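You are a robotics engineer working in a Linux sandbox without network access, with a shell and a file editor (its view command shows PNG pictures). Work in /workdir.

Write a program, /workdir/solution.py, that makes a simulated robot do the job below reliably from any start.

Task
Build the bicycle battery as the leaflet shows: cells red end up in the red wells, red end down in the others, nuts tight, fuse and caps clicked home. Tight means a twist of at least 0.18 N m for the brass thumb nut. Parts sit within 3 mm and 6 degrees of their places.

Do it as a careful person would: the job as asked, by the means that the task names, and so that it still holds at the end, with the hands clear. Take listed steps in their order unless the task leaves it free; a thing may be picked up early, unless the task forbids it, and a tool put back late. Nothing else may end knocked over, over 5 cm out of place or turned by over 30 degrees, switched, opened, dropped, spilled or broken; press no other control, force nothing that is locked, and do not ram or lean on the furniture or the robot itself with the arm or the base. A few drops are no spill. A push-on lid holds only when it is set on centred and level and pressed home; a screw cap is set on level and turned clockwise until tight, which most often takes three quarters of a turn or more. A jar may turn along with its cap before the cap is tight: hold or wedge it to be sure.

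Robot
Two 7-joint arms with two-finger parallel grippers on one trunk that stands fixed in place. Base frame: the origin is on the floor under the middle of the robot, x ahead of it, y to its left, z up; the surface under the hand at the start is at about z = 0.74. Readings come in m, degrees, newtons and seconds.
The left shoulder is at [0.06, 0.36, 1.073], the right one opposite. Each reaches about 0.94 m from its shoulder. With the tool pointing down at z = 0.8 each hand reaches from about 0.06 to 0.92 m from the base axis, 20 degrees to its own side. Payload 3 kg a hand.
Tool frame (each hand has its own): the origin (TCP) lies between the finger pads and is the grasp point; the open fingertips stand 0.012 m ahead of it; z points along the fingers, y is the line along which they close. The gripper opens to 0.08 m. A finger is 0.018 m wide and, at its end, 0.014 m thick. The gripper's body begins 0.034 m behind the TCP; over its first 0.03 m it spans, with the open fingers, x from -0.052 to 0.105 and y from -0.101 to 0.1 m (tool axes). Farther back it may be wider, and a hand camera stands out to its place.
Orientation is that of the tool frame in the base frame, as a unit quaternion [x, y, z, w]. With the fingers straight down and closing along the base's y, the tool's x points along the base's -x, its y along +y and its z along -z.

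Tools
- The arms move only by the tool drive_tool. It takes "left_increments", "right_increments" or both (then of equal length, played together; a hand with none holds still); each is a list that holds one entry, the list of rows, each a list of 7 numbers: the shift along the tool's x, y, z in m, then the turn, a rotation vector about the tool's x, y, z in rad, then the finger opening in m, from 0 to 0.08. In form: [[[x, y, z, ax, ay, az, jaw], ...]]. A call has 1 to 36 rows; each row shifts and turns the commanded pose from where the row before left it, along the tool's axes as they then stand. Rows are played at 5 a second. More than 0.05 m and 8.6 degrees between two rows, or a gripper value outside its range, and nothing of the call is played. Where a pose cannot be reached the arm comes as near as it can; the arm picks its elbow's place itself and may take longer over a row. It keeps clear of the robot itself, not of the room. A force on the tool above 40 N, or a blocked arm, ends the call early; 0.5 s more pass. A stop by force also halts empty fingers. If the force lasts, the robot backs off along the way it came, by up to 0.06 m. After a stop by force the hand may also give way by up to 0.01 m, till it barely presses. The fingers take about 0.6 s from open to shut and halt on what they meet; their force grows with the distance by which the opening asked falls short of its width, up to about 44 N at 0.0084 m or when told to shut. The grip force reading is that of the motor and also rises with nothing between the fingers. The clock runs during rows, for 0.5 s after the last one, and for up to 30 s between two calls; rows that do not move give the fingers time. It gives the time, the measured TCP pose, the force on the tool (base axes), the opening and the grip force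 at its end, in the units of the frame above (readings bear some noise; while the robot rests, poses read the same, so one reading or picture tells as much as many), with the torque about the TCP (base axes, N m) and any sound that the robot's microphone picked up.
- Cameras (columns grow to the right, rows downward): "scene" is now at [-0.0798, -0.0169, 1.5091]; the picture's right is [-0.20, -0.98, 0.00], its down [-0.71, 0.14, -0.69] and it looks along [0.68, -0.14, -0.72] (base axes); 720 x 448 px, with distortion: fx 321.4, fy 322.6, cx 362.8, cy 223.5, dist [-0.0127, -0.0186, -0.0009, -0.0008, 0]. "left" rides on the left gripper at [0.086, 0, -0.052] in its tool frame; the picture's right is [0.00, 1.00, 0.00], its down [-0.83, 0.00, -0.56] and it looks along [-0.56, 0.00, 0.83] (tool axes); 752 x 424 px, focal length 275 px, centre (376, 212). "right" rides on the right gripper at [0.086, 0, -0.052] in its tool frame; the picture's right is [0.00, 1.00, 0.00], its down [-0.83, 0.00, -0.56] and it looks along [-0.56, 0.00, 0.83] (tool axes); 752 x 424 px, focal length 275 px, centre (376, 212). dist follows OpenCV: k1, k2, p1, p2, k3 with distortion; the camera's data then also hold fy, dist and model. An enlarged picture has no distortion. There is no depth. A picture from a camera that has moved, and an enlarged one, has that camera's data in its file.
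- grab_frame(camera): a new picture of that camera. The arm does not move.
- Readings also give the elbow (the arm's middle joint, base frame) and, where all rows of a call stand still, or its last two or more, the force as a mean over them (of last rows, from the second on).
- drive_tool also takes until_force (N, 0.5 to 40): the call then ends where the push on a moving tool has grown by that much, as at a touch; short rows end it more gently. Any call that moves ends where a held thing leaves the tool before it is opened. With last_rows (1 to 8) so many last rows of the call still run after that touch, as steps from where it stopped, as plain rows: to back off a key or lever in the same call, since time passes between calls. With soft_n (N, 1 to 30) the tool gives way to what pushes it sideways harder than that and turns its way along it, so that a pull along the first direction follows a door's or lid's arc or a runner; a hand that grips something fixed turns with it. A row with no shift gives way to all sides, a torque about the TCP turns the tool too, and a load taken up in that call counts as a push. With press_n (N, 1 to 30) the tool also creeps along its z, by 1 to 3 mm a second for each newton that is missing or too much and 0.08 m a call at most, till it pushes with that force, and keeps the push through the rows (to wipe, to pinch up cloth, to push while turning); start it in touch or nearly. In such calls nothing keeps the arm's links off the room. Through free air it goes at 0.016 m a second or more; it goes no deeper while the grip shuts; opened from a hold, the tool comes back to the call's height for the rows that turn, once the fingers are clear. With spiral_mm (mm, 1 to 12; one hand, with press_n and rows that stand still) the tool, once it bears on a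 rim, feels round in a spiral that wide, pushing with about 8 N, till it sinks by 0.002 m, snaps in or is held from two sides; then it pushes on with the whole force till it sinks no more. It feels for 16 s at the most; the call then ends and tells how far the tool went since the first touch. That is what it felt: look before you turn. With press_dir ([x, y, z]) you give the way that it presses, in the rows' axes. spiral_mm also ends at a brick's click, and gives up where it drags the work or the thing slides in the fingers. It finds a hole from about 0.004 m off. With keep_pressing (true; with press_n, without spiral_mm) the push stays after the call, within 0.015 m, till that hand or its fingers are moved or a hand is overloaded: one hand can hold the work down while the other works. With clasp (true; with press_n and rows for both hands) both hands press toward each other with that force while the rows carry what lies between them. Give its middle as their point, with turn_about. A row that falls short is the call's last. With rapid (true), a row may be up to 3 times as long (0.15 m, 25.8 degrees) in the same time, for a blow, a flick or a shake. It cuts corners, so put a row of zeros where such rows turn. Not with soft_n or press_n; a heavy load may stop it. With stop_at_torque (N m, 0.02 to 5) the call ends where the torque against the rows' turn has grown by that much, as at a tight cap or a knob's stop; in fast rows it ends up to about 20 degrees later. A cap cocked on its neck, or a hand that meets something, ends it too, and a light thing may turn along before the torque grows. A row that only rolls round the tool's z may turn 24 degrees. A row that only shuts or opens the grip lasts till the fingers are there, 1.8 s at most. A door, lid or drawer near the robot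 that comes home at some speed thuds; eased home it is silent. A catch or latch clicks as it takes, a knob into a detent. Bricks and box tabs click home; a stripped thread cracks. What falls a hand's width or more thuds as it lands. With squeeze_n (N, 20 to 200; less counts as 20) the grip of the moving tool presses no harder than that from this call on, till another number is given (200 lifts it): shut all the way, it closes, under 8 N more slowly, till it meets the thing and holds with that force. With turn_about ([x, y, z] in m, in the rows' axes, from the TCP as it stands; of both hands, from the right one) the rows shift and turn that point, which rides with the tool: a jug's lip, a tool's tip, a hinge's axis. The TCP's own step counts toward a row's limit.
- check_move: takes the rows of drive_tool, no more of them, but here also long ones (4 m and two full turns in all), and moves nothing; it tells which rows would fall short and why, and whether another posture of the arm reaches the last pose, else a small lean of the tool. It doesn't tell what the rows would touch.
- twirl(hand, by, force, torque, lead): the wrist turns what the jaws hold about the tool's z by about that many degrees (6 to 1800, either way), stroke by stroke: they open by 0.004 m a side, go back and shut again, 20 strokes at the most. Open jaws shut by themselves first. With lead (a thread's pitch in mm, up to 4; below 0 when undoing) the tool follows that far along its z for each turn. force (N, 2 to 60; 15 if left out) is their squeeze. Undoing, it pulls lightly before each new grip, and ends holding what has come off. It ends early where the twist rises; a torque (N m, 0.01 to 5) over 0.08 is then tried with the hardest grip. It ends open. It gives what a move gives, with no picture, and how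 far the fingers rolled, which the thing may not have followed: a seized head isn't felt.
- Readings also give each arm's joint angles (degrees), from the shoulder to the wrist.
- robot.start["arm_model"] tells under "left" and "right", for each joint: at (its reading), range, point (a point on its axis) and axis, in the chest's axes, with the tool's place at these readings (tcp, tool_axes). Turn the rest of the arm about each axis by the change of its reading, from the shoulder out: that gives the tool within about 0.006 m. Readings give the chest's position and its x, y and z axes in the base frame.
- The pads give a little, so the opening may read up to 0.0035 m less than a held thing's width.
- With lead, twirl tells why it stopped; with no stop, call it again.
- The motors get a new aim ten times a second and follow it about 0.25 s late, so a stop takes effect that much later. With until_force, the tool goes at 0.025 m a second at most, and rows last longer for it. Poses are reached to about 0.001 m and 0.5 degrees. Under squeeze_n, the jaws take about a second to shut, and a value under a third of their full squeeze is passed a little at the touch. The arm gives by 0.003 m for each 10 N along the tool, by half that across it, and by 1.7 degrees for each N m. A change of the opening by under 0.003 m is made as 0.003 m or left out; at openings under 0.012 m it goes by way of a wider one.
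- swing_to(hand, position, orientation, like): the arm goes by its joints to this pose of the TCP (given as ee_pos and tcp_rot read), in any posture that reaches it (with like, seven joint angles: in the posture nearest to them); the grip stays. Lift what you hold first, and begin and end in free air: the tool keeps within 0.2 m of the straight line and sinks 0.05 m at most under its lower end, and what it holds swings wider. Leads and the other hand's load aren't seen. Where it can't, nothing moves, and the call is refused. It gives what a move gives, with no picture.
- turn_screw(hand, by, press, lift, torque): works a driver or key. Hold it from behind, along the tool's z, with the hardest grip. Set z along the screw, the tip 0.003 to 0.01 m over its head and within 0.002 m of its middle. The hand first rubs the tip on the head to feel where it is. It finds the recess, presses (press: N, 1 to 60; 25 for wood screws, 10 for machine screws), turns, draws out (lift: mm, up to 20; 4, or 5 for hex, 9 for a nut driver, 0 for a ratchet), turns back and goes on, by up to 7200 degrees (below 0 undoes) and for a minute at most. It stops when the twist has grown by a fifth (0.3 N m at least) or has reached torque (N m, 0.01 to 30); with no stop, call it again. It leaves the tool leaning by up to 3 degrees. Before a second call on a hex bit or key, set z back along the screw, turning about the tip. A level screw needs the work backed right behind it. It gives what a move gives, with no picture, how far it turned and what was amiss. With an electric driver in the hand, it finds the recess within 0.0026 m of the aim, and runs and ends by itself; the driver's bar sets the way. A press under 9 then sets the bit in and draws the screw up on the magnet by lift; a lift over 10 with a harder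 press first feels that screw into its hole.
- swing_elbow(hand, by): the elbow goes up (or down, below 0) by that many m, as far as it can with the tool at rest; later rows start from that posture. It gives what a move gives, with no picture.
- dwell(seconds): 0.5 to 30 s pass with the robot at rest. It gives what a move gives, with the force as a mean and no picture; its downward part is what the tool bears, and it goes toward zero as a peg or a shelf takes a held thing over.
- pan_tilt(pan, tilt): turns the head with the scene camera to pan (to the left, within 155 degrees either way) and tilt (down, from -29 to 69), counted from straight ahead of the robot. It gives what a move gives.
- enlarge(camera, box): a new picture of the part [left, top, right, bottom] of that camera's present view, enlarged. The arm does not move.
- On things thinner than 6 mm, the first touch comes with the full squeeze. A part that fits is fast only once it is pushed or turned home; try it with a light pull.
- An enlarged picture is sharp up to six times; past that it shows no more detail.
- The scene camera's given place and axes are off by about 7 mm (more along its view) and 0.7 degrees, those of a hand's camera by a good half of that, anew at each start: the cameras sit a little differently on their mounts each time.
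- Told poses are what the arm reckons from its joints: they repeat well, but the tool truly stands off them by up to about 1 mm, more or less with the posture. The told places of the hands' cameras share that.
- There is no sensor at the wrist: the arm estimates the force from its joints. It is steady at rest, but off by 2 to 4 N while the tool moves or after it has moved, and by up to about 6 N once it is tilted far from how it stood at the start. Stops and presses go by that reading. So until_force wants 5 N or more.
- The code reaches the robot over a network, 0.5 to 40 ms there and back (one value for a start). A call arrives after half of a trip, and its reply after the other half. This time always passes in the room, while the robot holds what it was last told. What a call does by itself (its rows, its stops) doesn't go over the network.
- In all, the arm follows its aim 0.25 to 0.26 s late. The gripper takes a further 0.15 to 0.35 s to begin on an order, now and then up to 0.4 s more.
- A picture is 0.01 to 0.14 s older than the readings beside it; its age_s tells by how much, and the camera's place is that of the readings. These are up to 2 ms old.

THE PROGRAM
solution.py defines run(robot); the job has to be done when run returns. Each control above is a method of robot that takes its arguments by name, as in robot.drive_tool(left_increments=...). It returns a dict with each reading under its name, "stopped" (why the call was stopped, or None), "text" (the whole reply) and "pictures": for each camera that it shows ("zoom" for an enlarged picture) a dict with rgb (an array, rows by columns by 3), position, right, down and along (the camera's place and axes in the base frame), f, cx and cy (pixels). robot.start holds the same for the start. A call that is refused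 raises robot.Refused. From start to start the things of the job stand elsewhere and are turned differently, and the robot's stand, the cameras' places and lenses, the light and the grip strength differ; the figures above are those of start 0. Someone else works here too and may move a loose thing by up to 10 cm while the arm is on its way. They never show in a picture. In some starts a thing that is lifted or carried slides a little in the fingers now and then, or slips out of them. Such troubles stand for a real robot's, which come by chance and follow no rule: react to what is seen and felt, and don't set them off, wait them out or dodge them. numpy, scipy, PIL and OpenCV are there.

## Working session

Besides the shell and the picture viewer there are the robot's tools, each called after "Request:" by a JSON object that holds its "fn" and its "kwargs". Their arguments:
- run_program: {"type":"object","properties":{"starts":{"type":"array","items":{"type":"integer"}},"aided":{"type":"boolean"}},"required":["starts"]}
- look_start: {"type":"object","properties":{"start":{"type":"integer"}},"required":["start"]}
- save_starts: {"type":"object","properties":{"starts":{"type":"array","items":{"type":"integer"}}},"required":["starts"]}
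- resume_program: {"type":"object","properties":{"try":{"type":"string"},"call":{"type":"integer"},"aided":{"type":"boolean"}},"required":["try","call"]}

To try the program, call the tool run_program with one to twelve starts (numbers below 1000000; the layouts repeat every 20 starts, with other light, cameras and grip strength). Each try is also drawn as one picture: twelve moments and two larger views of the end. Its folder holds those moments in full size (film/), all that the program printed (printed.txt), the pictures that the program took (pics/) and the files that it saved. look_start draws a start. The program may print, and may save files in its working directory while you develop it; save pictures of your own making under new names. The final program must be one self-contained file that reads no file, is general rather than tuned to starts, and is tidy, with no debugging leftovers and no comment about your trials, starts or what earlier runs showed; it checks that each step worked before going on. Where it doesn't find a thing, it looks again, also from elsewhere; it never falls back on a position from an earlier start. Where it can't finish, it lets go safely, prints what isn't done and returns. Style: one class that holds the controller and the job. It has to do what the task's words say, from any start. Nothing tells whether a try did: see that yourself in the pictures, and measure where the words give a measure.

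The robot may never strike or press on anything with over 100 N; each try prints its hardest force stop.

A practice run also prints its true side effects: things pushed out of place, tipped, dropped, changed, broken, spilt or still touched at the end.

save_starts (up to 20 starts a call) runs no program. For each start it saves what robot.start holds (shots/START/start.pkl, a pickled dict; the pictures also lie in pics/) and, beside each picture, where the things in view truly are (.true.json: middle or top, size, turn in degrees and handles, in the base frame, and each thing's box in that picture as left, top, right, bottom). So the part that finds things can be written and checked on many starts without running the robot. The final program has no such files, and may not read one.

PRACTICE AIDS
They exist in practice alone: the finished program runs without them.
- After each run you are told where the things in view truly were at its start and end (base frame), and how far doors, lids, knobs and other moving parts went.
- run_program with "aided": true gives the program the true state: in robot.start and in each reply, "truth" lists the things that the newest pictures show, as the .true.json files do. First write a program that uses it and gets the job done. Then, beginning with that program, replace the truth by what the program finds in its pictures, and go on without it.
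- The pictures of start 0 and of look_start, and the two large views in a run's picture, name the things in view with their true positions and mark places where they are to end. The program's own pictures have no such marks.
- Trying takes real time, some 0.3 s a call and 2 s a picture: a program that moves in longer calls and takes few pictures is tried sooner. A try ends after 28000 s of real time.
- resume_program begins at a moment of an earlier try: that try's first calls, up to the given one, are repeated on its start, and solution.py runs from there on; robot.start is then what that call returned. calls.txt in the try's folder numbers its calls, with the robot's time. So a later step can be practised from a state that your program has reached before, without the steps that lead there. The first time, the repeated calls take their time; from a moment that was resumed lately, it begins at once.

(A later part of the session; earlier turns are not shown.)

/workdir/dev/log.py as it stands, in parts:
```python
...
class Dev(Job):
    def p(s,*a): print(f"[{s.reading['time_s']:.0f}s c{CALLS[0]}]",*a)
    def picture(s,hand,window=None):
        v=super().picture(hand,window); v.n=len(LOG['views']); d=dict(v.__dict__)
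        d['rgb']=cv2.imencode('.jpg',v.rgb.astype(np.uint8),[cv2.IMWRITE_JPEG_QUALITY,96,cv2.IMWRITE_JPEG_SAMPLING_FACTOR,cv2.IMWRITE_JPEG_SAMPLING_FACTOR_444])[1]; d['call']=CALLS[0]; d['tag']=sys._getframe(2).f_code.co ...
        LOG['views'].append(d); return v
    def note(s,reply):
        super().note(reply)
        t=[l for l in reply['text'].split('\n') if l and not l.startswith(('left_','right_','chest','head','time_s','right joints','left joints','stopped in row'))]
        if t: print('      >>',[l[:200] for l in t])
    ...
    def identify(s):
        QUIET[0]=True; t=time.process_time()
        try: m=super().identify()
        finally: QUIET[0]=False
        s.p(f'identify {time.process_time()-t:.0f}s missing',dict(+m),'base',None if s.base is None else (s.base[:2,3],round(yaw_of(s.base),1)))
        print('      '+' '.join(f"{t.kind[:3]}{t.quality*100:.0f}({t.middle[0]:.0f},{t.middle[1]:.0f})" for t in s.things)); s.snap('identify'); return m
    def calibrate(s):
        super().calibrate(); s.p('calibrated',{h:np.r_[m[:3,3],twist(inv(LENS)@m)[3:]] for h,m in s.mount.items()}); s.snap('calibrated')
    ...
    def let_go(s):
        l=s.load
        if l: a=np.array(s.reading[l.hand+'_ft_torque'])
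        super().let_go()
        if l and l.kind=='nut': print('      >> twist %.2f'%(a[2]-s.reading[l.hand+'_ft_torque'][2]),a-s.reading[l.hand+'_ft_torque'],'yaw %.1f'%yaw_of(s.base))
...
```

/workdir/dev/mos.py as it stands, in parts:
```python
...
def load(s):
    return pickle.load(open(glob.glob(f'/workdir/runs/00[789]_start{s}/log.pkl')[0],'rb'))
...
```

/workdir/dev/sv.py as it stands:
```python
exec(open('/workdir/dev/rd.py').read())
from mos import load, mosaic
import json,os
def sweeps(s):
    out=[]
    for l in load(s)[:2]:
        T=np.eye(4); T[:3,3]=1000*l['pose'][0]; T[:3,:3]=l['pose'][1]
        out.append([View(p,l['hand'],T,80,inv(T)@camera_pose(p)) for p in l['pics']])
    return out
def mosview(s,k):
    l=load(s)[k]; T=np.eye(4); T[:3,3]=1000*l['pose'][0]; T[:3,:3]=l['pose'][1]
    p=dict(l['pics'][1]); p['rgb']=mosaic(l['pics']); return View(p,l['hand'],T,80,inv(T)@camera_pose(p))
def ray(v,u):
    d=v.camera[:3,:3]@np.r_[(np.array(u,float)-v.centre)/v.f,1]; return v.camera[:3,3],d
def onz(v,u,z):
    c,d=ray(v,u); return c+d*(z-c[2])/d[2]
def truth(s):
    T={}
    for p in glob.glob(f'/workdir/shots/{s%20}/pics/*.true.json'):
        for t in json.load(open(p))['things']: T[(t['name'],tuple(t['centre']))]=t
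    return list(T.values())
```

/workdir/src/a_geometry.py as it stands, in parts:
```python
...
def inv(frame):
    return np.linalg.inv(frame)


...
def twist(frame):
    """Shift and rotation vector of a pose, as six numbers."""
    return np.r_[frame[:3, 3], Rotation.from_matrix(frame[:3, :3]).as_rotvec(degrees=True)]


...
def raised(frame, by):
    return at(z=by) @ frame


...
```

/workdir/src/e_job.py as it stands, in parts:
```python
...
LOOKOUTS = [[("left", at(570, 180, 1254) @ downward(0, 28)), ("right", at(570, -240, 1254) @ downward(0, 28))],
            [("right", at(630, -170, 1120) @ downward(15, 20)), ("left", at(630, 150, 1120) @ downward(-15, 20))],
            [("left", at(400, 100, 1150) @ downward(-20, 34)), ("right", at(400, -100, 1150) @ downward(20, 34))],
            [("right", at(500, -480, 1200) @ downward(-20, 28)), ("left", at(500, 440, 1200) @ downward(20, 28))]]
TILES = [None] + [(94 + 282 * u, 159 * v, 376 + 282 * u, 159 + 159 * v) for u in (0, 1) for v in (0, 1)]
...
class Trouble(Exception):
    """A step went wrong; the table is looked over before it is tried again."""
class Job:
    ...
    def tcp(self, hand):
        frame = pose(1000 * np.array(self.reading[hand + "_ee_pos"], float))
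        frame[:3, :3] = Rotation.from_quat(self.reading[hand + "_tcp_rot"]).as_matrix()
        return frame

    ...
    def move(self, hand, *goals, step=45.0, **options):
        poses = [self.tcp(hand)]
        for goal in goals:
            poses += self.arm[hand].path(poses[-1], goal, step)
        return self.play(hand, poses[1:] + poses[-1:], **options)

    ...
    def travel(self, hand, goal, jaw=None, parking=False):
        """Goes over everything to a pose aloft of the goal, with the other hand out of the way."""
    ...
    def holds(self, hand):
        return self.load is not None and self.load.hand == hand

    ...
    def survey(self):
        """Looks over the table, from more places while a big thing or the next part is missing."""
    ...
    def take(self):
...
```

```bash
cd /workdir && grep -n "" runs/023_start71/printed.txt | grep -A16 "DONE blue cell 10" | cut -c1-300; echo; grep -n "" runs/023_start71/printed.txt | grep -B12 -A3 "red cell: it slipped" | cut -c1-300; grep -n "" runs/023_start71/printed.txt | grep -B5 -A2 "set_down.*False" | cut -c1-300
```

```text
301:[547s c326] DONE blue cell 10 base [ 732.84 -114.67] 96.5
302:      fit#185 take v125 s=0.99 n=118 d=[-0.41  1.05  0.78] r=[-0.01  0.   -0.  ]
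303:      play c329 lower left ok=True {'until_force': 10} z=804.9 err=[0.24 0.36 0.13] rot=[-0.19  0.24  0.06] F=[0.3, -0.1, 0.2] T=[0.04, 0.19, 0.2] jaw=27.2/0N None
304:      fit#186 take v126 s=0.98 n=283 d=[-0.08 -0.1   0.14] r=[ 0.   -0.02  0.02]
305:      play c331 lower left ok=True {'until_force': 7} z=779.5 err=[-0.28 -0.44 -0.41] rot=[0.23 0.07 0.19] F=[-0.9, 0.1, 0.3] T=[0.1, -0.01, -0.08] jaw=27.2/0N None
306:[557s c331] GRASP spacer left at [489.78 272.14 758.91] tilt 0 slant 0 grip [ 0.  0. 39.] q [ 29.  21. -14. 147.  21.  14. -19.]
307:      play c332 grasp left ok=True {'squeeze_n': 30} z=779.6 err=[0.  0.1 0.1] rot=[ 0. -0.  0.] F=[-0.7, 0.0, 0.4] T=[0.08, 0.01, -0.08] jaw=14.3/28N None
308:      fit#187 grasp v127 s=1.00 n=92 d=[-0.44 -0.61 -0.15] r=[ 0.06 -0.22  0.01]
309:[561s c334] INSERT spacer [74.  0.] cost 4.0 lift 22.0 slant 0 held [ 0.13 -0.15 -0.16]
310:      >> ['heard: thud']
311:      play c335 travel left ok=False {} z=923.5 err=[-167.76  221.95   -0.34] rot=[ 0.18  0.18 -6.46] F=[-0.5, 0.4, -0.8] T=[-0.03, -0.05, -0.14] jaw=0.0/0N stopped in row 3 (left hand): the held thing left the tool; the commanded pose is now the 
312:spacer: it slipped out of the fingers
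313:[571s c344]    swing right [4.1, -48.5, -28.0, 136.5, -20.4, 87.9, 15.4] -> [-36.8, -41.1, -0.1, 137.6, 0.3, 83.1, -6.9]
314:[573s c350] identify 9s missing {} base (array([ 732.45, -114.  ]), 96.6)
315:      lea45(954,4) hol88(483,-338) boa75(536,-192) cov59(793,-364) cap95(490,-84) nut92(466,-12) nut90(487,81) cap90(510,-142) fus90(605,-70) spa82(695,94) spa73(422,254)
316:      fit#188 locate_battery v138 s=0.85 n=492 d=[ 0.45 -0.13 -0.08] r=[ 0.02 -0.02 -0.02]
317:      fit#189 locate_battery v138 s=0.91 n=271 d=[-0.1   0.02 -0.04] r=[ 0.   -0.01  0.01]

72:      play c89 push_in left ok=False {'until_force': 7} z=815.7 err=[ 0.18 -0.1   4.12] rot=[-0.29 -0.36  0.16] F=[0.8, -0.4, 0.4] T=[0.09, 0.12, 0.08] jaw=20.2/25N stopped in row 11 (left hand): the force on the tool changed by as much as was asked; the 
73:      fit#48 height_over_seat v43 s=1.00 n=73 d=[0.39 0.01 0.95] r=[ 0.24 -0.3   0.  ]
74:      fit#49 height_over_seat v43 s=0.60 n=83 d=[ 0.34  0.15 -1.19] r=[-0.05 -0.    0.  ]
75:[166s c92] DONE red cell 2 base [ 732.73 -114.55] 96.3
76:      fit#50 take v44 s=0.82 n=125 d=[-1.95 -0.27  2.46] r=[-0.02 -0.04 -0.01]
77:      play c95 lower left ok=True {'until_force': 10} z=838.4 err=[ 0.53 -0.29  0.16] rot=[ 0.18 -0.11 -0.01] F=[-1.3, -1.1, 1.4] T=[0.18, -0.11, 0.07] jaw=30.3/0N None
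78:      fit#51 take v45 s=0.79 n=269 d=[ 0.12 -0.02 -0.16] r=[-0.02 -0.03 -0.01]
79:      play c97 lower left ok=True {'until_force': 7} z=813.0 err=[-0.52 -0.09 -0.08] rot=[-0.26  0.09  0.06] F=[-1.4, -1.0, 0.7] T=[0.08, -0.06, 0.09] jaw=30.3/0N None
80:[175s c97] GRASP red cell left at [637.69 241.07 780.76] tilt 0 slant 20 grip [ 0.    0.   66.93] q [  6.  29.   8. 129.  27.   4. -44.]
81:      play c98 grasp left ok=True {'squeeze_n': 30} z=813.0 err=[-0.1 -0.1  0. ] rot=[-0.  0.  0.] F=[-1.4, -1.1, 0.6] T=[0.06, -0.07, 0.1] jaw=20.2/26N None
82:      fit#52 grasp v46 s=0.63 n=98 d=[ 0.37 -0.44 -0.03] r=[-0.19  0.19 -0.06]
83:      play c100 rise left ok=False {} z=859.8 err=[  0.3    0.   -92.21] rot=[-0.    0.02 -0.03] F=[-0.1, -0.7, 0.1] T=[0.11, 0.02, -0.01] jaw=0.7/0N stopped in row 5 (left hand): the held thing left the tool; the commanded pose is now the 
84:red cell: it slipped out of the fingers
85:[189s c114] identify 8s missing {} base (array([ 733.22, -113.21]), 96.6)
86:      lea50(954,4) hol89(485,-337) boa75(535,-193) cov65(794,-363) red90(638,240) blu83(653,149) red81(688,248) red80(681,294) blu77(703,157) blu73(632,287) blu60(673,340) blu57(624,332) cap95(491,-84) spa94(490,271) nut94(466,-9) cap93(511,-142) nut88(486,83) spa82(696,96) fus57(607,-66)
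87:[199s c116]    swing right [-11.6, 26.2, 36.7, 49.1, -4.8, 134.9, 23.0] -> [9.6, 23.0, 1.4, 49.4, 6.8, 134.9, 14.6]
170:[323s c187] GRASP red cell left at [680.17 294.43 780.77] tilt 0 slant 0 grip [ 0.  0. 69.] q [-10.  36.  17. 110. -17.  37. -13.]
171:      play c188 grasp left ok=True {'squeeze_n': 30} z=814.7 err=[0.  0.1 0.4] rot=[ 0.11 -0.03 -0.  ] F=[-1.4, 0.1, 1.3] T=[0.04, -0.17, 0.02] jaw=20.1/26N None
172:      fit#109 grasp v82 s=0.70 n=98 d=[ 0.23 -0.2  -0.02] r=[0.15 0.12 0.01]
173:[328s c190] SET DOWN red cell
174:      play c192 lower left ok=True {'until_force': 10} z=819.7 err=[-1.02 -0.49 -0.85] rot=[ 0.12  0.04 -0.16] F=[-0.7, -0.4, -0.4] T=[0.07, -0.08, -0.01] jaw=20.1/26N None
175:      play c193 set_down left ok=False {'until_force': 6} z=810.0 err=[0.38 0.21 2.45] rot=[ 0.12  0.04 -0.16] F=[-1.2, 0.2, 1.7] T=[0.09, 0.02, 0.05] jaw=20.1/26N stopped in row 6 (left hand): the force on the tool changed by as much as was asked; the c
176:[346s c197]    swing left [0.9, 1.9, 38.6, 136.7, -1.4, 42.0, -4.0] -> [22.3, 1.6, 17.3, 136.7, -0.3, 41.8, -4.7]
177:      fit#110 take v83 s=0.96 n=147 d=[0.14 0.14 0.74] r=[-0.08 -0.03  0.  ]
```

```bash
cd /workdir && grep -n "" runs/023_start73/printed.txt | grep -A75 "DONE board" | cut -c1-250
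```

```text
320:[503s c323] DONE board 14 base [612.05  -7.81] 21.8
321:[510s c326]    swing left [-0.2, -45.9, -25.0, 135.8, -17.8, 87.5, 12.5] -> [-36.9, -40.5, 0.5, 136.7, -0.1, 83.6, -6.7]
322:[520s c339] identify 5s missing {} base (array([611.38,  -8.22]), 21.7)
323:      lea76(856,-7) cov69(656,-360) cap99(409,93) fus95(491,-87) cap95(462,-124) nut94(439,48) nut92(503,178)
324:      fit#202 take v126 s=0.85 n=122 d=[ 1.05  0.85 -0.04] r=[ 0.02 -0.4   0.  ]
325:      play c342 lower right ok=True {'until_force': 10} z=780.8 err=[-1.28 -0.38  0.84] rot=[ 0.24  0.03 -0.04] F=[0.9, -0.7, 1.7] T=[0.23, 0.22, 0.07] jaw=36.5/0N None
326:      fit#203 take v127 s=0.60 n=285 d=[ 0.47 -0.24 -0.19] r=[ 0.01 -0.45 -0.03]
327:      play c344 lower right ok=True {'until_force': 7} z=754.9 err=[-0.17 -0.63 -0.07] rot=[-0.23 -0.11  0.18] F=[-2.0, -0.5, 4.4] T=[0.03, 0.06, -0.02] jaw=36.5/0N None
328:[537s c344] GRASP fuse right at [491.84 -86.15 742.4 ] tilt 90 slant 20 grip [ 0.  0. 10.] q [ 43.  34. -17. 139. -38. -16.  39.]
329:      play c345 grasp right ok=True {'squeeze_n': 40} z=755.5 err=[0.  1.1 0.6] rot=[ 0.  0. -0.] F=[1.1, 1.1, 1.9] T=[0.08, 0.18, 0.0] jaw=11.2/38N None
330:fuse: the jaws didn't take it
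331:[555s c361] identify 4s missing {} base (array([611.99,  -6.47]), 21.7)
332:      lea77(857,-7) cov73(657,-358) nut99(504,178) cap96(409,93) cap95(463,-122) nut92(440,50) fus97(500,-77)
333:      fit#204 take v138 s=0.85 n=122 d=[-0.45 -0.67  0.17] r=[0.01 1.28 0.  ]
334:      play c365 lower left ok=True {'until_force': 10} z=781.5 err=[1.06 0.13 1.54] rot=[ 0.3  -0.22 -0.14] F=[1.6, -1.2, 0.3] T=[0.13, 0.17, 0.14] jaw=36.5/0N None
335:      fit#205 take v139 s=0.89 n=285 d=[-0.06 -0.02  0.16] r=[ 0.04  0.47 -0.01]
336:      play c367 lower left ok=False {'until_force': 7} z=755.0 err=[-0.15 -0.38  0.02] rot=[ 0.02  0.12 -0.1 ] F=[-0.6, -1.6, 1.1] T=[0.19, -0.05, 0.14] jaw=36.5/0N stopped in row 8 (left hand): the force on the tool changed by as much as was ask
337:[576s c367] GRASP fuse left at [500.14 -77.7  742.93] tilt 90 slant 20 grip [ 0.  0. 10.] q [-84. -61. 131. 105.  37.  41.  81.]
338:      play c368 grasp left ok=True {'squeeze_n': 40} z=756.5 err=[ 0.  -0.9  1.5] rot=[-0.02  0.11  0.16] F=[0.9, -1.2, 3.4] T=[0.08, 0.18, 0.14] jaw=12.0/38N None
339:fuse: the jaws didn't take it
340:[588s c372]    swing left [-72.2, -45.4, 112.2, 107.9, 26.1, 56.6, 80.8] -> [64.6, 22.3, -16.7, 108.5, -16.7, 54.1, 108.4]
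341:[598s c385] identify 4s missing {} base (array([611.98,  -7.52]), 21.6)
342:      lea77(858,-7) cov70(658,-360) cap96(410,94) cap95(462,-123) nut93(504,178) nut93(440,48) fus95(505,-70)
343:[610s c388]    swing left [11.9, -50.8, -32.2, 135.3, -24.4, 90.9, 19.7] -> [-36.9, -40.4, 0.3, 136.9, 0.0, 83.7, -6.9]
344:      fit#206 take v150 s=0.86 n=139 d=[-0.02  0.45 -0.52] r=[ 0.  -0.2  0. ]
345:      play c391 lower left ok=True {'until_force': 10} z=780.4 err=[ 0.22 -0.37  0.45] rot=[-0.03 -0.14  0.15] F=[1.5, -1.9, -0.7] T=[0.23, 0.17, 0.14] jaw=35.7/0N None
346:      fit#207 take v151 s=0.73 n=332 d=[-0.33 -0.01  0.77] r=[-0.02  0.42 -0.  ]
347:      play c393 lower left ok=True {'until_force': 7} z=755.1 err=[-0.    0.09  0.14] rot=[0.16 0.39 0.2 ] F=[0.9, -1.2, -0.5] T=[0.16, 0.2, 0.21] jaw=35.7/0N None
348:[622s c393] GRASP fuse left at [504.2  -69.15 742.84] tilt 90 slant 20 grip [ 0.  0. 10.] q [-90. -54. 139. 112.  31.  25.  60.]
349:      play c394 grasp left ok=True {'squeeze_n': 40} z=755.1 err=[-0.1  0.   0. ] rot=[ 0. -0.  0.] F=[0.9, -1.1, -0.6] T=[0.15, 0.19, 0.21] jaw=17.7/38N None
350:      fit#208 grasp v152 s=0.25 n=138 d=[ 1.42 -0.14  0.18] r=[ 0.11 -6.69  0.04]
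351:[626s c396] SET DOWN fuse
352:[634s c398]    swing left [-72.9, -35.9, 116.3, 116.3, 19.1, 42.3, 62.3] -> [54.8, 17.7, -7.7, 116.0, -24.0, 43.5, 90.7]
353:      play c400 lower left ok=True {'until_force': 10} z=765.4 err=[ 0.81 -0.11 -1.53] rot=[ 0.12  0.26 -0.28] F=[2.5, -2.7, -0.1] T=[0.36, 0.1, -0.01] jaw=17.7/37N None
354:      play c401 set_down left ok=False {'until_force': 6} z=754.6 err=[ 0.31 -0.11  0.67] rot=[-0.12 -0.37 -0.14] F=[-1.8, -1.0, -1.6] T=[0.03, -0.24, 0.15] jaw=17.7/38N stopped in row 6 (left hand): the force on the tool changed by as much as wa
355:      fit#209 take v153 s=0.25 n=142 d=[-1.75 -1.88  0.06] r=[0.   6.17 0.  ]
356:      fit#210 take v153 s=0.30 n=135 d=[-3.3   0.72 -0.11] r=[ 0.   -0.23 -0.  ]
357:      fit#211 take v153 s=0.27 n=135 d=[-0.81 -2.99 -0.08] r=[ 0.   -9.61  0.  ]
358:      fit#212 take v153 s=0.08 n=142 d=[-2.26  0.19 -0.  ] r=[ 0.    0.97 -0.  ]
359:      fit#213 take v153 s=0.30 n=142 d=[ 2.46 -0.04  0.2 ] r=[-0.    4.46  0.  ]
360:      fit#214 take v153 s=0.29 n=142 d=[ 2.97  2.79 -0.11] r=[-0.   -1.64  0.  ]
361:      fit#215 take v153 s=0.23 n=142 d=[-2.63  1.72 -0.  ] r=[ 0.   -1.26 -0.  ]
362:      fit#216 take v153 s=0.16 n=134 d=[-3.38  4.05  0.05] r=[ 0.   -0.55 -0.  ]
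363:      fit#217 take v153 s=0.09 n=134 d=[ 0.16 -0.56  0.05] r=[0.   1.35 0.  ]
364:      fit#218 take v153 s=0.11 n=134 d=[-0.81 -3.15 -0.05] r=[ 0.    7.04 -0.  ]
365:      fit#219 take v153 s=0.12 n=128 d=[-2.67  0.28 -0.01] r=[0.   7.09 0.  ]
366:      fit#220 take v153 s=0.15 n=136 d=[-1.16 -0.03  0.04] r=[0.   1.51 0.  ]
367:      fit#221 take v153 s=0.15 n=142 d=[ 0.26 -0.17 -0.07] r=[ 0.    2.62 -0.  ]
368:      fit#222 take v153 s=0.16 n=135 d=[ 0.97 -1.16  0.05] r=[ 0.   -2.57  0.  ]
369:      fit#223 take v153 s=0.20 n=134 d=[0.99 0.29 0.09] r=[ 0.    5.69 -0.  ]
370:      fit#224 take v153 s=0.19 n=134 d=[0.81 1.28 0.02] r=[  0.   -11.89  -0.  ]
371:      fit#225 take v153 s=0.20 n=134 d=[-2.24  1.54 -0.01] r=[ 0.    7.33 -0.  ]
372:      fit#226 take v153 s=0.19 n=142 d=[-2.8   1.44  0.02] r=[ 0.    3.66 -0.  ]
373:      fit#227 take v153 s=0.18 n=135 d=[-2.83  3.45  0.01] r=[ 0.   -2.73  0.  ]
374:fuse: it is not where it was seen
375:   REFUSED swing_to it found no way there; nothing moved
376:fuse: it found no way there; nothing moved
377:[668s c410]    swing right [44.7, 38.1, 34.4, 83.4, -56.4, 95.8, -46.3] -> [74.8, 33.2, -6.5, 85.4, -36.7, 84.5, -55.3]
378:[681s c419]    swing left [-6.0, 34.1, 45.7, 38.9, -9.5, 137.8, 33.3] -> [13.1, 29.6, 4.3, 38.6, 9.4, 138.1, 22.8]
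379:[688s c422]    swing right [13.3, -52.4, -33.2, 136.1, -25.5, 91.0, 21.2] -> [-36.8, -41.0, -0.1, 137.7, 0.2, 83.3, -6.7]
380:[691s c428] identify 4s missing {} base (array([612.02,  -8.01]), 21.6)
381:      lea77(858,-7) cov64(657,-361) cap95(410,93) cap95(463,-123) nut95(505,177) nut93(440,48) fus98(405,188)
382:      fit#228 take v164 s=0.96 n=142 d=[0.07 1.11 0.55] r=[ 0.   -1.57 -0.  ]
383:      play c431 lower right ok=True {'until_force': 10} z=780.8 err=[-0.01  0.62  0.95] rot=[0.14 0.19 0.24] F=[0.2, -0.9, 1.6] T=[0.55, 0.24, 0.34] jaw=31.4/0N None
384:      fit#229 take v165 s=0.90 n=347 d=[ 0.06  0.25 -0.15] r=[ 0.01 -0.16  0.  ]
385:      play c433 lower right ok=True {'until_force': 7} z=755.1 err=[0.28 0.19 0.25] rot=[ 0.15 -0.32 -0.19] F=[0.1, -1.0, 2.8] T=[0.62, 0.17, 0.36] jaw=31.4/0N None
386:[708s c433] GRASP fuse right at [404.89 189.21 743.05] tilt 90 slant 45 grip [ 0.    0.   17.89] q [ 50.  75.  34.  53. -56. 102. -23.]
387:      play c434 grasp right ok=True {'squeeze_n': 40} z=755.1 err=[0. 0. 0.] rot=[ 0.  0. -0.] F=[0.0, -0.6, 2.5] T=[0.63, 0.19, 0.36] jaw=17.8/38N None
388:      fit#230 grasp v166 s=0.93 n=149 d=[ 0.43  0.07 -0.2 ] r=[0.02 0.25 0.  ]
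389:[712s c436] INSERT fuse [0. 0.] cost 2.2 lift 3.6 slant 45 held [-9.99 -0.21  7.33]
390:[715s c438]    swing right [47.0, 57.3, 38.2, 57.7, -52.5, 114.6, -27.7] -> [71.6, 50.6, -7.7, 61.2, -22.2, 102.9, -39.6]
391:      fit#231 measure_load v167 s=0.93 n=149 d=[-0.05  0.06 -0.01] r=[ 0.01 -0.06 -0.03]
392:      fit#232 locate_battery v168 s=0.95 n=399 d=[0.24 0.76 0.46] r=[0.02 0.01 0.21]
393:      fit#233 locate_battery v168 s=0.98 n=263 d=[0.02 0.02 0.04] r=[0.01 0.   0.03]
394:      play c442 lower right ok=True {'until_force': 10} z=855.3 err=[ 0.87 -0.59 -0.77] rot=[-0.23  0.4   0.38] F=[3.3, 0.3, 1.3] T=[-0.48, 0.1, 0.27] jaw=17.8/38N None
395:      fit#234 locate_battery v169 s=0.78 n=809 d=[ 0.02 -0.25  0.15] r=[ 0.    0.01 -0.1 ]
```

```bash
cd /workdir && sed -n 395,412p runs/023_start73/printed.txt | cut -c1-250; python3 dev/lg.py 023_start73 203 205 208 v153 238 240
```

```text
      fit#234 locate_battery v169 s=0.78 n=809 d=[ 0.02 -0.25  0.15] r=[ 0.    0.01 -0.1 ]
      fit#235 locate_battery v169 s=0.83 n=252 d=[0.   0.22 0.05] r=[-0.    0.01  0.08]
      play c446 push_in right ok=False {'until_force': 18} z=850.0 err=[ 0.97  0.17 13.53] rot=[-0.34 -0.49 -0.49] F=[2.2, -0.8, 2.0] T=[-0.34, -0.02, 0.15] jaw=17.8/38N stopped in row 10 (right hand): the force on the tool changed by as much as was 
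      fit#236 measure_load v170 s=0.90 n=105 d=[ 0.01  0.05 -0.03] r=[ 0.01 -0.01 -0.01]
      play c452 push_in right ok=False {'until_force': 18} z=849.8 err=[ 0.97  0.47 13.33] rot=[-0.54 -0.25  0.04] F=[2.1, 0.8, 2.9] T=[-0.61, 0.07, 0.15] jaw=17.8/38N stopped in row 7 (right hand): the force on the tool changed by as much as was ask
      fit#237 measure_load v171 s=0.92 n=97 d=[-0.02  0.05 -0.01] r=[0.01 0.   0.  ]
      play c456 push_in right ok=False {'until_force': 18} z=849.8 err=[ 0.77  0.57 13.33] rot=[ 0.12 -0.09 -0.03] F=[-0.3, -0.7, 2.4] T=[-0.56, -0.1, -0.07] jaw=17.8/38N stopped in row 6 (right hand): the force on the tool changed by as much as was 
      fit#238 measure_load v172 s=0.91 n=97 d=[0.01 0.04 0.01] r=[ 0.01 -0.03 -0.01]
      play c458 sticks right ok=True {'until_force': 7} z=856.0 err=[-0.3  0.1 -0.8] rot=[-0.19  0.6   0.04] F=[3.2, 1.0, -1.8] T=[-0.38, 0.06, -0.01] jaw=17.8/38N None
      fit#239 height_over_seat v173 s=0.43 n=319 d=[ 0.18 -0.49  0.32] r=[ 0.48 -0.56  0.12]
      fit#240 height_over_seat v173 s=0.54 n=335 d=[ 0.16 -0.09 -0.43] r=[ 0.3   0.23 -0.03]
fuse: it didn't go in
[751s c467] identify 1s missing {'base': 1} base (array([612.29,  -7.5 ]), 21.7)
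      lea76(856,-7) cov74(655,-359) nut99(503,179) cap96(409,94) cap91(461,-123) nut79(439,48)
[754s c473] identify 2s missing {'base': 1} base (array([612.29,  -7.5 ]), 21.7)
      lea76(856,-7) cov74(655,-359) nut99(503,179) cap96(409,94) cap91(461,-123) nut89(439,48)
[758s c479] identify 3s missing {'base': 1} base (array([612.29,  -7.5 ]), 21.7)
      lea76(856,-7) cov74(655,-359) nut99(503,179) cap96(409,94) nut95(440,48) cap91(461,-123)
```

View /workdir/v/a.png

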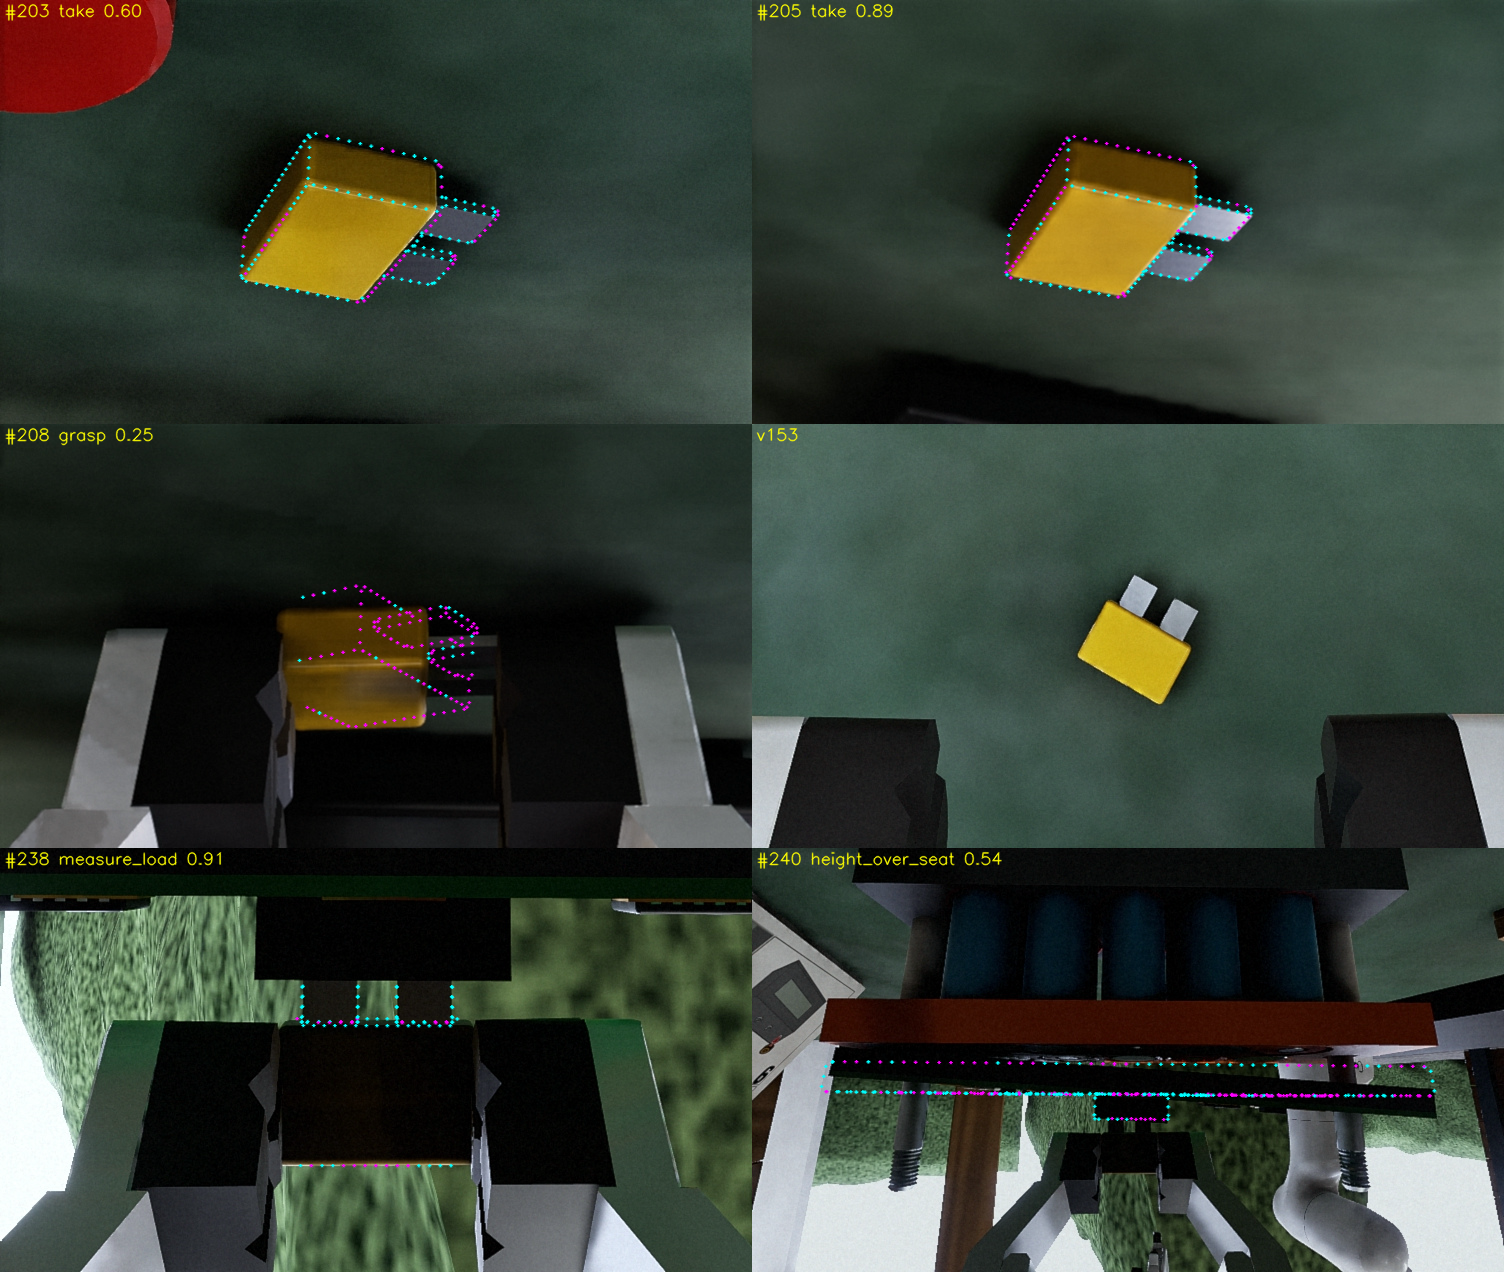

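```bash
cd /workdir && cat > dev/drop.py <<'P'

RNG=np.random.default_rng(int(time.time()))
_play=Dev.play
def dplay(s,h,poses,**k):
    n=getattr(s,'drop',None)
    if n is not None and s.holds(h) and not k and s.jaw[h]==0:
        if len(poses)<=n+1: s.drop-=len(poses)-1
        else:
            s.drop=None; poses=poses[:n+3]
            moves=[twist(inv(a)@b) for a,b in zip([s.tcp(h),*poses],poses)]
            rows=[[*map(float,m[:3]/1000),*map(math.radians,m[3:]),0 if i<n else min(s.load.width+7,80)/1000] for i,m in enumerate(moves)]
            s.note(s.robot.drive_tool(**{h+'_increments':[rows[:36]]})); s.note(s.robot.dwell(seconds=1))
            s.p('DROPPED',s.load.kind,'near',poses[min(n,len(poses)-1)][:3,3]); s.load=None; raise Trouble('it slipped (test)')
    return _play(s,h,poses,**k)
Dev.play=dplay
_pic=Dev.picture
def tpic(s,hand,window=None):
    return _pic(s,hand,window)
class Stop(Exception): pass
P
cat > dev/scatter.py <<'P'
def EXPERIMENT(j):
    j.survey(); j.calibrate(); full=list(j.todo)
    for kind in ['cap','cap','nut','nut','fuse','spacer','spacer','red cell','blue cell','red cell','blue cell','red cell','blue cell','board','holder','cover']:
        j.todo=[x for x in full if x[0]==kind]+[x for x in full if x[0]!=kind]
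        j.drop=int(RNG.integers(4,14)); j.load=None
        ins=j.insert
        def insert(way,step):
            j.travel(j.load.hand,way.tool); j.drop=0; j.move(j.load.hand,raised(j.tcp(j.load.hand),1),j.tcp(j.load.hand))
        j.insert=insert
        try: j.take()
        except (Trouble,j.robot.Refused) as e: print(kind,e)
        j.insert=ins
        if j.load: j.let_go()
    j.todo=full; j.drop=None; j.sweeps=[]
    for lookouts in LOOKOUTS[:2]:
        for hand,tool in lookouts:
            j.travel(hand,tool,jaw=80); j.sweeps.append([j.picture(hand,t) for t in TILES])
    j.identify()
P
./mk dev/log.py dev/drop.py dev/scatter.py
```

```text
(no output)
```

Request:
{"fn": "run_program", "kwargs": {"starts": [63,66,70], "aided": true}}

```text
start 63: the program ran to its end; ended at 379 s after 230 calls; force stops 0; side effects: bp cell1 was dropped, not set down; bp cell2 was dropped, not set down; bp cell5 was dropped, not set down; bp board was dropped, not set down; bp cover was dropped, not set down; bp cell3 was dropped, not set down; picture: runs/024_start63/film.png
truly, at the start (base frame, m): battery base middle [0.684, 0.066, 0.801], turned -107.0 degrees; lithium cell middle [0.554, 0.273, 0.78], turned -107.0 degrees; lithium cell middle [0.595, 0.405, 0.78], turned -107.0 degrees; lithium cell middle [0.616, 0.302, 0.78], turned -107.0 degrees; lithium cell middle [0.582, 0.361, 0.78], turned -107.0 degrees; lithium cell middle [0.602, 0.259, 0.78], turned -107.0 degrees; lithium cell middle [0.643, 0.39, 0.78], turned -107.0 degrees; lithium cell middle [0.568, 0.317, 0.78], turned -107.0 degrees; lithium cell middle [0.589, 0.215, 0.78], turned -107.0 degrees; lithium cell middle [0.629, 0.346, 0.78], turned -107.0 degrees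; lithium cell middle [0.541, 0.229, 0.78], turned -107.0 degrees; cell holder middle [0.494, 0.04, 0.761], turned -18.0 degrees; contact board middle [0.511, -0.2, 0.765], turned -90.0 degrees; battery cover middle [0.663, -0.176, 0.797], turned 101.0 degrees; spacer tube middle [0.414, 0.131, 0.758], turned 0.0 degrees; spacer tube middle [0.494, 0.489, 0.758], turned 111.0 degrees
truly, at the end (base frame, m): battery base middle [0.684, 0.066, 0.801], turned -107.0 degrees; lithium cell middle [0.554, 0.273, 0.78], turned -107.0 degrees; lithium cell middle [0.595, 0.404, 0.78], turned -110.0 degrees; lithium cell middle [0.611, 0.305, 0.781], turned -99.0 degrees; lithium cell middle [0.582, 0.361, 0.78], turned -107.0 degrees; lithium cell middle [0.602, 0.259, 0.78], turned -107.0 degrees; lithium cell middle [0.643, 0.39, 0.78], turned -107.0 degrees; lithium cell middle [0.567, 0.317, 0.78], turned -107.0 degrees; lithium cell middle [0.589, 0.215, 0.78], turned -107.0 degrees; lithium cell middle [0.63, 0.346, 0.78], turned -107.0 degrees; lithium cell middle [0.541, 0.229, 0.78], turned -107.0 degrees; cell holder middle [0.503, 0.043, 0.761], turned -17.0 degrees; contact board middle [0.557, -0.137, 0.753], turned -90.0 degrees; battery cover middle [0.656, -0.03, 0.811], turned 74.0 degrees; spacer tube middle [0.495, 0.132, 0.758], turned -9.0 degrees; spacer tube middle [0.495, 0.488, 0.758], turned 111.0 degrees
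it slipped (test)
      fit#105 take v62 s=0.89 n=334 d=[-0.34 -1.27  1.26] r=[ 0.19 -0.34 -0.17]
      play c183 dplay left ok=True {'until_force': 10} z=795.7 err=[0.31 0.33 0.69] rot=[ 0.    0.09 -0.09] F=[1.1, 0.1, -0.4] T=[0.14, 0.27, 0.24] jaw=62.5/0N None
      fit#106 take v63 s=0.88 n=718 d=[ 0.04  0.39 -0.72] r=[ 0.1  -0.26  0.1 ]
      play c185 dplay left ok=True {'until_force': 7} z=769.8 err=[ 0.04 -0.45 -0.24] rot=[-0.18  0.05  0.01] F=[1.3, 0.5, -0.3] T=[0.02, 0.45, 0.26] jaw=62.5/0N None
[327s c185] GRASP holder left at [493.07  39.46 760.91] tilt 0 slant 0 grip [ 0.   0.  13.5] q [ 27.  31.   8. 127. -12.  22.  28.]
      play c186 dplay left ok=True {'squeeze_n': 30} z=769.9 err=[-0.1  0.   0.1] rot=[-0.02 -0.11 -0.  ] F=[1.2, 0.4, -0.3] T=[0.03, 0.44, 0.28] jaw=51.4/28N None
      fit#107 grasp v64 s=0.96 n=384 d=[-0.17 -0.64  0.17] r=[-0.    0.04  0.05]
[332s c189] DROPPED holder near [493.   39.  847.6]
holder it slipped (test)
      fit#108 take v65 s=0.94 n=194 d=[-0.07 -0.16  0.22] r=[-0.    0.01  0.07]
      play c194 dplay right ok=True {'until_force': 10} z=866.5 err=[ 0.06 -0.61  0.35] rot=[-0.32 -0.38 -0.16] F=[-0.1, -0.3, -0.6] T=[0.05, -0.06, 0.2] jaw=78.1/0N None
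      fit#109 take v66 s=0.95 n=376 d=[-0.06  0.13 -0.02] r=[ 0.   -0.03  0.  ]
      play c196 dplay right ok=True {'until_force': 7} z=841.2 err=[0.01 0.21 0.07] rot=[ 0.1   0.34 -0.16] F=[-1.2, -0.5, -0.5] T=[0.1, -0.16, 0.16] jaw=78.1/0N None
[346s c196] GRASP cover right at [ 662.82 -176.5   793.63] tilt 0 slant 0 grip [  0.   0. 101.] q [ 30.  33. -14. 109.  11.  39. -91.]
      play c197 dplay right ok=True {'squeeze_n': 40} z=841.2 err=[-0.1 -0.1  0. ] rot=[ 0.  0. -0.] F=[-1.0, -1.3, -0.3] T=[0.36, -0.13, 0.19] jaw=59.6/28N None
      fit#110 grasp v67 s=0.90 n=146 d=[-0.09 -0.08  0.01] r=[0.04 0.06 0.  ]
      >> ['heard: thud']
[354s c201] DROPPED cover near [676.78 -15.49 986.26]
cover it slipped (test)
[368s c211]    swing right [9.5, -50.6, -31.0, 136.2, -23.3, 89.6, 18.8] -> [-36.8, -40.9, -0.1, 137.5, 0.4, 83.4, -6.8]
[379s c230] identify 22s missing {'base': 1} base (array([684.15,  65.27]), -107.2)
      lea68(858,42) boa99(555,-137) hol86(502,44) cov42(655,-35) red94(554,274) red89(602,259) blu86(589,214) blu85(540,230) red80(630,347) red77(567,317) blu74(581,361) blu69(594,404) blu68(642,390) red60(604,309) nut99(488,178) cap96(451,-13) nut96(448,205) spa94(495,132) cap92(538,112) spa90(493,488) fus83(343,-175)
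[379s c230] END real 316s cpu 56s

start 66: the program ran to its end; ended at 460 s after 261 calls; force stops 0; side effects: bp cover was dropped, not set down; bp cell6 was dropped, not set down; bp cell0 was dropped, not set down; bp cell4 was dropped, not set down; bp board was dropped, not set down; picture: runs/024_start66/film.png
truly, at the start (base frame, m): battery base middle [0.662, -0.037, 0.801], turned -14.0 degrees; lithium cell middle [0.694, 0.206, 0.78], turned -59.0 degrees; lithium cell middle [0.624, 0.325, 0.78], turned -59.0 degrees; lithium cell middle [0.714, 0.271, 0.78], turned -59.0 degrees; lithium cell middle [0.647, 0.285, 0.78], turned -59.0 degrees; lithium cell middle [0.737, 0.232, 0.78], turned -59.0 degrees; lithium cell middle [0.667, 0.35, 0.78], turned -59.0 degrees; lithium cell middle [0.671, 0.245, 0.78], turned -59.0 degrees; lithium cell middle [0.761, 0.192, 0.78], turned -59.0 degrees; lithium cell middle [0.69, 0.311, 0.78], turned -59.0 degrees; lithium cell middle [0.718, 0.166, 0.78], turned -59.0 degrees; cell holder middle [0.428, -0.134, 0.746], turned -90.0 degrees; contact board middle [0.487, -0.329, 0.762], turned 180.0 degrees; battery cover middle [0.842, -0.257, 0.797], turned -176.0 degrees; spacer tube middle [0.437, 0.406, 0.758], turned -101.0 degrees; spacer tube middle [0.524, 0.103, 0.758], turned 85.0 degrees
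truly, at the end (base frame, m): battery base middle [0.662, -0.037, 0.801], turned -14.0 degrees; lithium cell middle [0.695, 0.206, 0.78], turned -59.0 degrees; lithium cell middle [0.624, 0.325, 0.78], turned -59.0 degrees; lithium cell middle [0.714, 0.271, 0.78], turned -59.0 degrees; lithium cell middle [0.648, 0.285, 0.78], turned -59.0 degrees; lithium cell middle [0.752, 0.084, 0.751], turned -148.0 degrees; lithium cell middle [0.667, 0.35, 0.78], turned -59.0 degrees; lithium cell middle [0.671, 0.245, 0.78], turned -60.0 degrees; lithium cell middle [0.761, 0.192, 0.78], turned -59.0 degrees; lithium cell middle [0.69, 0.311, 0.78], turned -59.0 degrees; lithium cell middle [0.717, 0.166, 0.78], turned -59.0 degrees; cell holder middle [0.432, -0.135, 0.746], turned -93.0 degrees; contact board middle [0.525, -0.272, 0.765], turned 178.0 degrees; battery cover middle [0.659, -0.11, 0.797], turned 164.0 degrees; spacer tube middle [0.464, 0.413, 0.747], turned -96.0 degrees; spacer tube middle [0.524, 0.103, 0.758], turned 85.0 degrees
1] jaw=62.8/0N None
      fit#89 take v91 s=0.94 n=705 d=[-0.08 -0.34 -0.2 ] r=[-0.27 -0.13 -0.  ]
      play c211 dplay left ok=True {'until_force': 7} z=754.6 err=[-0.6   0.53  0.08] rot=[ 0.23 -0.19 -0.33] F=[0.5, -1.4, -0.3] T=[0.21, 0.08, -0.08] jaw=62.8/0N None
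[402s c211] GRASP holder left at [ 427.32 -133.4   747.02] tilt 0 slant 0 grip [ 0.   0.  13.5] q [ 19.  49.  34. 108. -44.  38.  -9.]
      play c212 dplay left ok=True {'squeeze_n': 30} z=754.6 err=[ 0.  -0.1  0. ] rot=[-0.08  0.08 -0.  ] F=[0.3, -1.3, -0.1] T=[0.24, 0.07, -0.07] jaw=51.6/28N None
      fit#90 grasp v92 s=0.96 n=361 d=[-0.84  0.03 -0.21] r=[-0.13  0.02 -0.01]
[407s c215] DROPPED holder near [ 426.7  -133.    821.15]
holder it slipped (test)
[412s c218]    swing left [7.5, 28.7, 50.2, 110.5, -27.5, 53.4, -18.6] -> [51.7, 19.2, 1.8, 111.8, -0.9, 48.7, -35.8]
[419s c221]    swing right [9.4, -49.1, -30.4, 134.9, -22.6, 90.2, 18.1] -> [-36.9, -40.1, 0.6, 136.3, 0.2, 84.0, -6.6]
      fit#91 take v93 s=0.94 n=233 d=[ 0.35 -1.99 -0.03] r=[0.01 0.   0.44]
      play c225 dplay right ok=True {'until_force': 10} z=865.9 err=[ 0.12 -0.1   0.04] rot=[ 0.25  0.02 -0.01] F=[-0.8, -0.3, -2.2] T=[0.06, -0.19, -0.01] jaw=78.0/0N None
      fit#92 take v94 s=0.92 n=427 d=[-0.05  0.15 -0.  ] r=[ 0.01 -0.02 -0.  ]
      play c227 dplay right ok=True {'until_force': 7} z=840.6 err=[-0.3  -0.42 -0.25] rot=[-0.2   0.03 -0.01] F=[-0.9, 0.4, -1.2] T=[-0.02, -0.07, 0.02] jaw=78.0/0N None
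[429s c227] GRASP cover right at [ 842.03 -256.95  793.35] tilt 0 slant 0 grip [  0.   0. 101.] q [ -2.  65.  18.  53. -18.  65.  10.]
      play c228 dplay right ok=True {'squeeze_n': 40} z=840.7 err=[0.2 0.3 0.1] rot=[ 0.   -0.11 -0.  ] F=[-0.8, 1.1, -0.1] T=[-0.24, 0.06, 0.07] jaw=59.5/28N None
      fit#93 grasp v95 s=0.86 n=146 d=[ 0.17 -0.01  0.06] r=[-0.06 -0.02 -0.01]
      >> ['heard: thud']
[436s c232] DROPPED cover near [ 738.55 -131.77  985.86]
cover it slipped (test)
[443s c235]    swing left [-0.9, -45.6, -24.4, 135.5, -17.4, 87.8, 12.3] -> [-37.1, -40.4, 0.4, 136.4, 0.2, 84.2, -7.0]
[460s c261] identify 16s missing {} base (array([661.92, -37.51]), -14.0)
      lea51(939,90) hol97(432,-135) boa91(525,-273) cov71(658,-110) red91(671,245) red89(694,205) blu84(717,166) blu79(648,285) red79(713,271) red78(691,311) blu78(624,326) blu76(762,192) blu65(667,351) cap95(582,63) spa94(522,103) fus90(463,0) nut66(473,114) nut45(587,83) spa96(462,413) red86(751,84) cap56(767,60)
[460s c261] END real 472s cpu 152s

start 70: the program ran to its end; ended at 374 s after 233 calls; force stops 0; side effects: bp cell4 was dropped, not set down; bp cell7 was dropped, not set down; bp cell6 was dropped, not set down; bp board was dropped, not set down; bp cover was dropped, not set down; bp cell9 was dropped, not set down; picture: runs/024_start70/film.png
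truly, at the start (base frame, m): battery base middle [0.56, -0.004, 0.801], turned 100.0 degrees; lithium cell middle [0.504, 0.228, 0.78], turned -95.0 degrees; lithium cell middle [0.517, 0.365, 0.78], turned -95.0 degrees; lithium cell middle [0.558, 0.269, 0.78], turned -95.0 degrees; lithium cell middle [0.513, 0.319, 0.78], turned -95.0 degrees; lithium cell middle [0.554, 0.223, 0.78], turned -95.0 degrees; lithium cell middle [0.567, 0.36, 0.78], turned -95.0 degrees; lithium cell middle [0.508, 0.273, 0.78], turned -95.0 degrees; lithium cell middle [0.55, 0.177, 0.78], turned -95.0 degrees; lithium cell middle [0.563, 0.314, 0.78], turned -95.0 degrees; lithium cell middle [0.5, 0.182, 0.78], turned -95.0 degrees; cell holder middle [0.465, -0.367, 0.762], turned -112.0 degrees; contact board middle [0.666, -0.001, 0.748], turned -96.0 degrees; battery cover middle [0.759, -0.254, 0.797], turned -105.0 degrees; spacer tube middle [0.436, 0.379, 0.758], turned 128.0 degrees; spacer tube middle [0.368, 0.304, 0.758], turned -18.0 degrees
truly, at the end (base frame, m): battery base middle [0.559, -0.004, 0.801], turned 100.0 degrees; lithium cell middle [0.503, 0.227, 0.78], turned -101.0 degrees; lithium cell middle [0.516, 0.365, 0.78], turned -96.0 degrees; lithium cell middle [0.558, 0.269, 0.78], turned -95.0 degrees; lithium cell middle [0.513, 0.319, 0.78], turned -95.0 degrees; lithium cell middle [0.553, 0.222, 0.78], turned -95.0 degrees; lithium cell middle [0.567, 0.36, 0.78], turned -95.0 degrees; lithium cell middle [0.514, 0.28, 0.781], turned -84.0 degrees; lithium cell middle [0.549, 0.177, 0.78], turned -98.0 degrees; lithium cell middle [0.563, 0.314, 0.78], turned -95.0 degrees; lithium cell middle [0.5, 0.181, 0.78], turned -99.0 degrees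; cell holder middle [0.458, -0.375, 0.76], turned -102.0 degrees; contact board middle [0.661, -0.001, 0.748], turned -97.0 degrees; battery cover middle [0.628, -0.064, 0.803], turned -75.0 degrees; spacer tube middle [0.463, 0.292, 0.758], turned 107.0 degrees; spacer tube middle [0.389, 0.318, 0.747], turned -64.0 degrees
69]
      fit#199 take v62 s=0.23 n=314 d=[-3.44 -1.25  3.73] r=[ 5.23 -0.16 -1.35]
      play c188 dplay right ok=True {'until_force': 10} z=799.3 err=[ 0.58 -1.64  0.1 ] rot=[0.2  0.29 0.17] F=[0.6, 1.3, -0.2] T=[-0.34, 0.16, -0.16] jaw=62.5/0N None
      fit#200 take v63 s=0.83 n=702 d=[-0.1   0.44 -0.88] r=[ 2.16 -0.61 -0.11]
      play c190 dplay right ok=True {'until_force': 7} z=773.6 err=[0.47 0.65 0.16] rot=[-0.02 -0.13 -0.05] F=[-0.4, -0.6, -0.8] T=[-0.03, -0.04, 0.08] jaw=62.5/0N None
[328s c190] GRASP holder right at [ 465.42 -367.25  761.96] tilt 11 slant 11 grip [ 0.   0.  13.5] q [  49.   26.  -38.  148.   89.   19. -140.]
      play c191 dplay right ok=True {'squeeze_n': 30} z=773.7 err=[0.  0.  0.1] rot=[-0.  0.  0.] F=[-0.5, -0.6, -0.8] T=[-0.03, -0.05, 0.07] jaw=51.3/29N None
      fit#201 grasp v64 s=0.88 n=350 d=[ 0.78 -0.07  0.01] r=[ 0.16 -0.31  0.09]
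[334s c194] DROPPED holder near [ 464.7  -367.3   859.52]
holder it slipped (test)
[337s c196]    swing right [38.5, -22.9, -45.4, 158.8, -19.5, 30.4, -57.1] -> [1.0, -17.0, -3.1, 159.4, 9.8, 28.9, -77.9]
      fit#202 take v65 s=0.81 n=233 d=[-0.75 -0.37  0.64] r=[-0.01 -0.04  0.13]
      play c199 dplay right ok=True {'until_force': 10} z=866.7 err=[ 0.13 -0.62  0.54] rot=[ 0.24 -0.   -0.03] F=[-0.8, -0.5, 0.1] T=[-0.08, -0.09, -0.06] jaw=77.3/0N None
      fit#203 take v66 s=0.82 n=477 d=[ 0.01  0.03 -0.17] r=[-0.01 -0.05 -0.02]
      play c201 dplay right ok=True {'until_force': 7} z=841.1 err=[ 0.16 -0.48  0.11] rot=[ 0.23  0.04 -0.05] F=[-0.5, -0.8, -0.3] T=[0.03, -0.03, 0.04] jaw=77.3/0N None
[344s c201] GRASP cover right at [ 758.83 -254.57  793.49] tilt 0 slant 0 grip [  0.   0. 101.] q [  8.  44.   1.  88.  -1.  48. -66.]
      play c202 dplay right ok=True {'squeeze_n': 40} z=841.1 err=[-0.1  0.1  0. ] rot=[0. 0. 0.] F=[-0.9, -0.6, 0.5] T=[0.0, -0.02, 0.03] jaw=59.7/28N None
      fit#204 grasp v67 s=0.84 n=204 d=[ 0.14 -0.04  0.03] r=[ 0.09 -0.06 -0.04]
      >> ['heard: thud']
[352s c206] DROPPED cover near [ 659.52 -129.78  986.12]
cover it slipped (test)
[374s c233] identify 18s missing {} base (array([558.76,  -4.14]), 99.9)
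      lea69(840,99) hol73(458,-376) boa48(659,-0) cov42(614,-69) red96(503,227) red96(552,223) blu85(549,177) red82(558,269) red77(563,315) blu75(499,182) red71(518,289) blu58(512,319) blu58(516,367) blu57(567,361) cap98(485,57) fus90(475,-71) spa87(462,292) nut86(383,20) nut85(400,168) cap76(418,-63) spa98(389,319)
[374s c233] END real 329s cpu 58s
```

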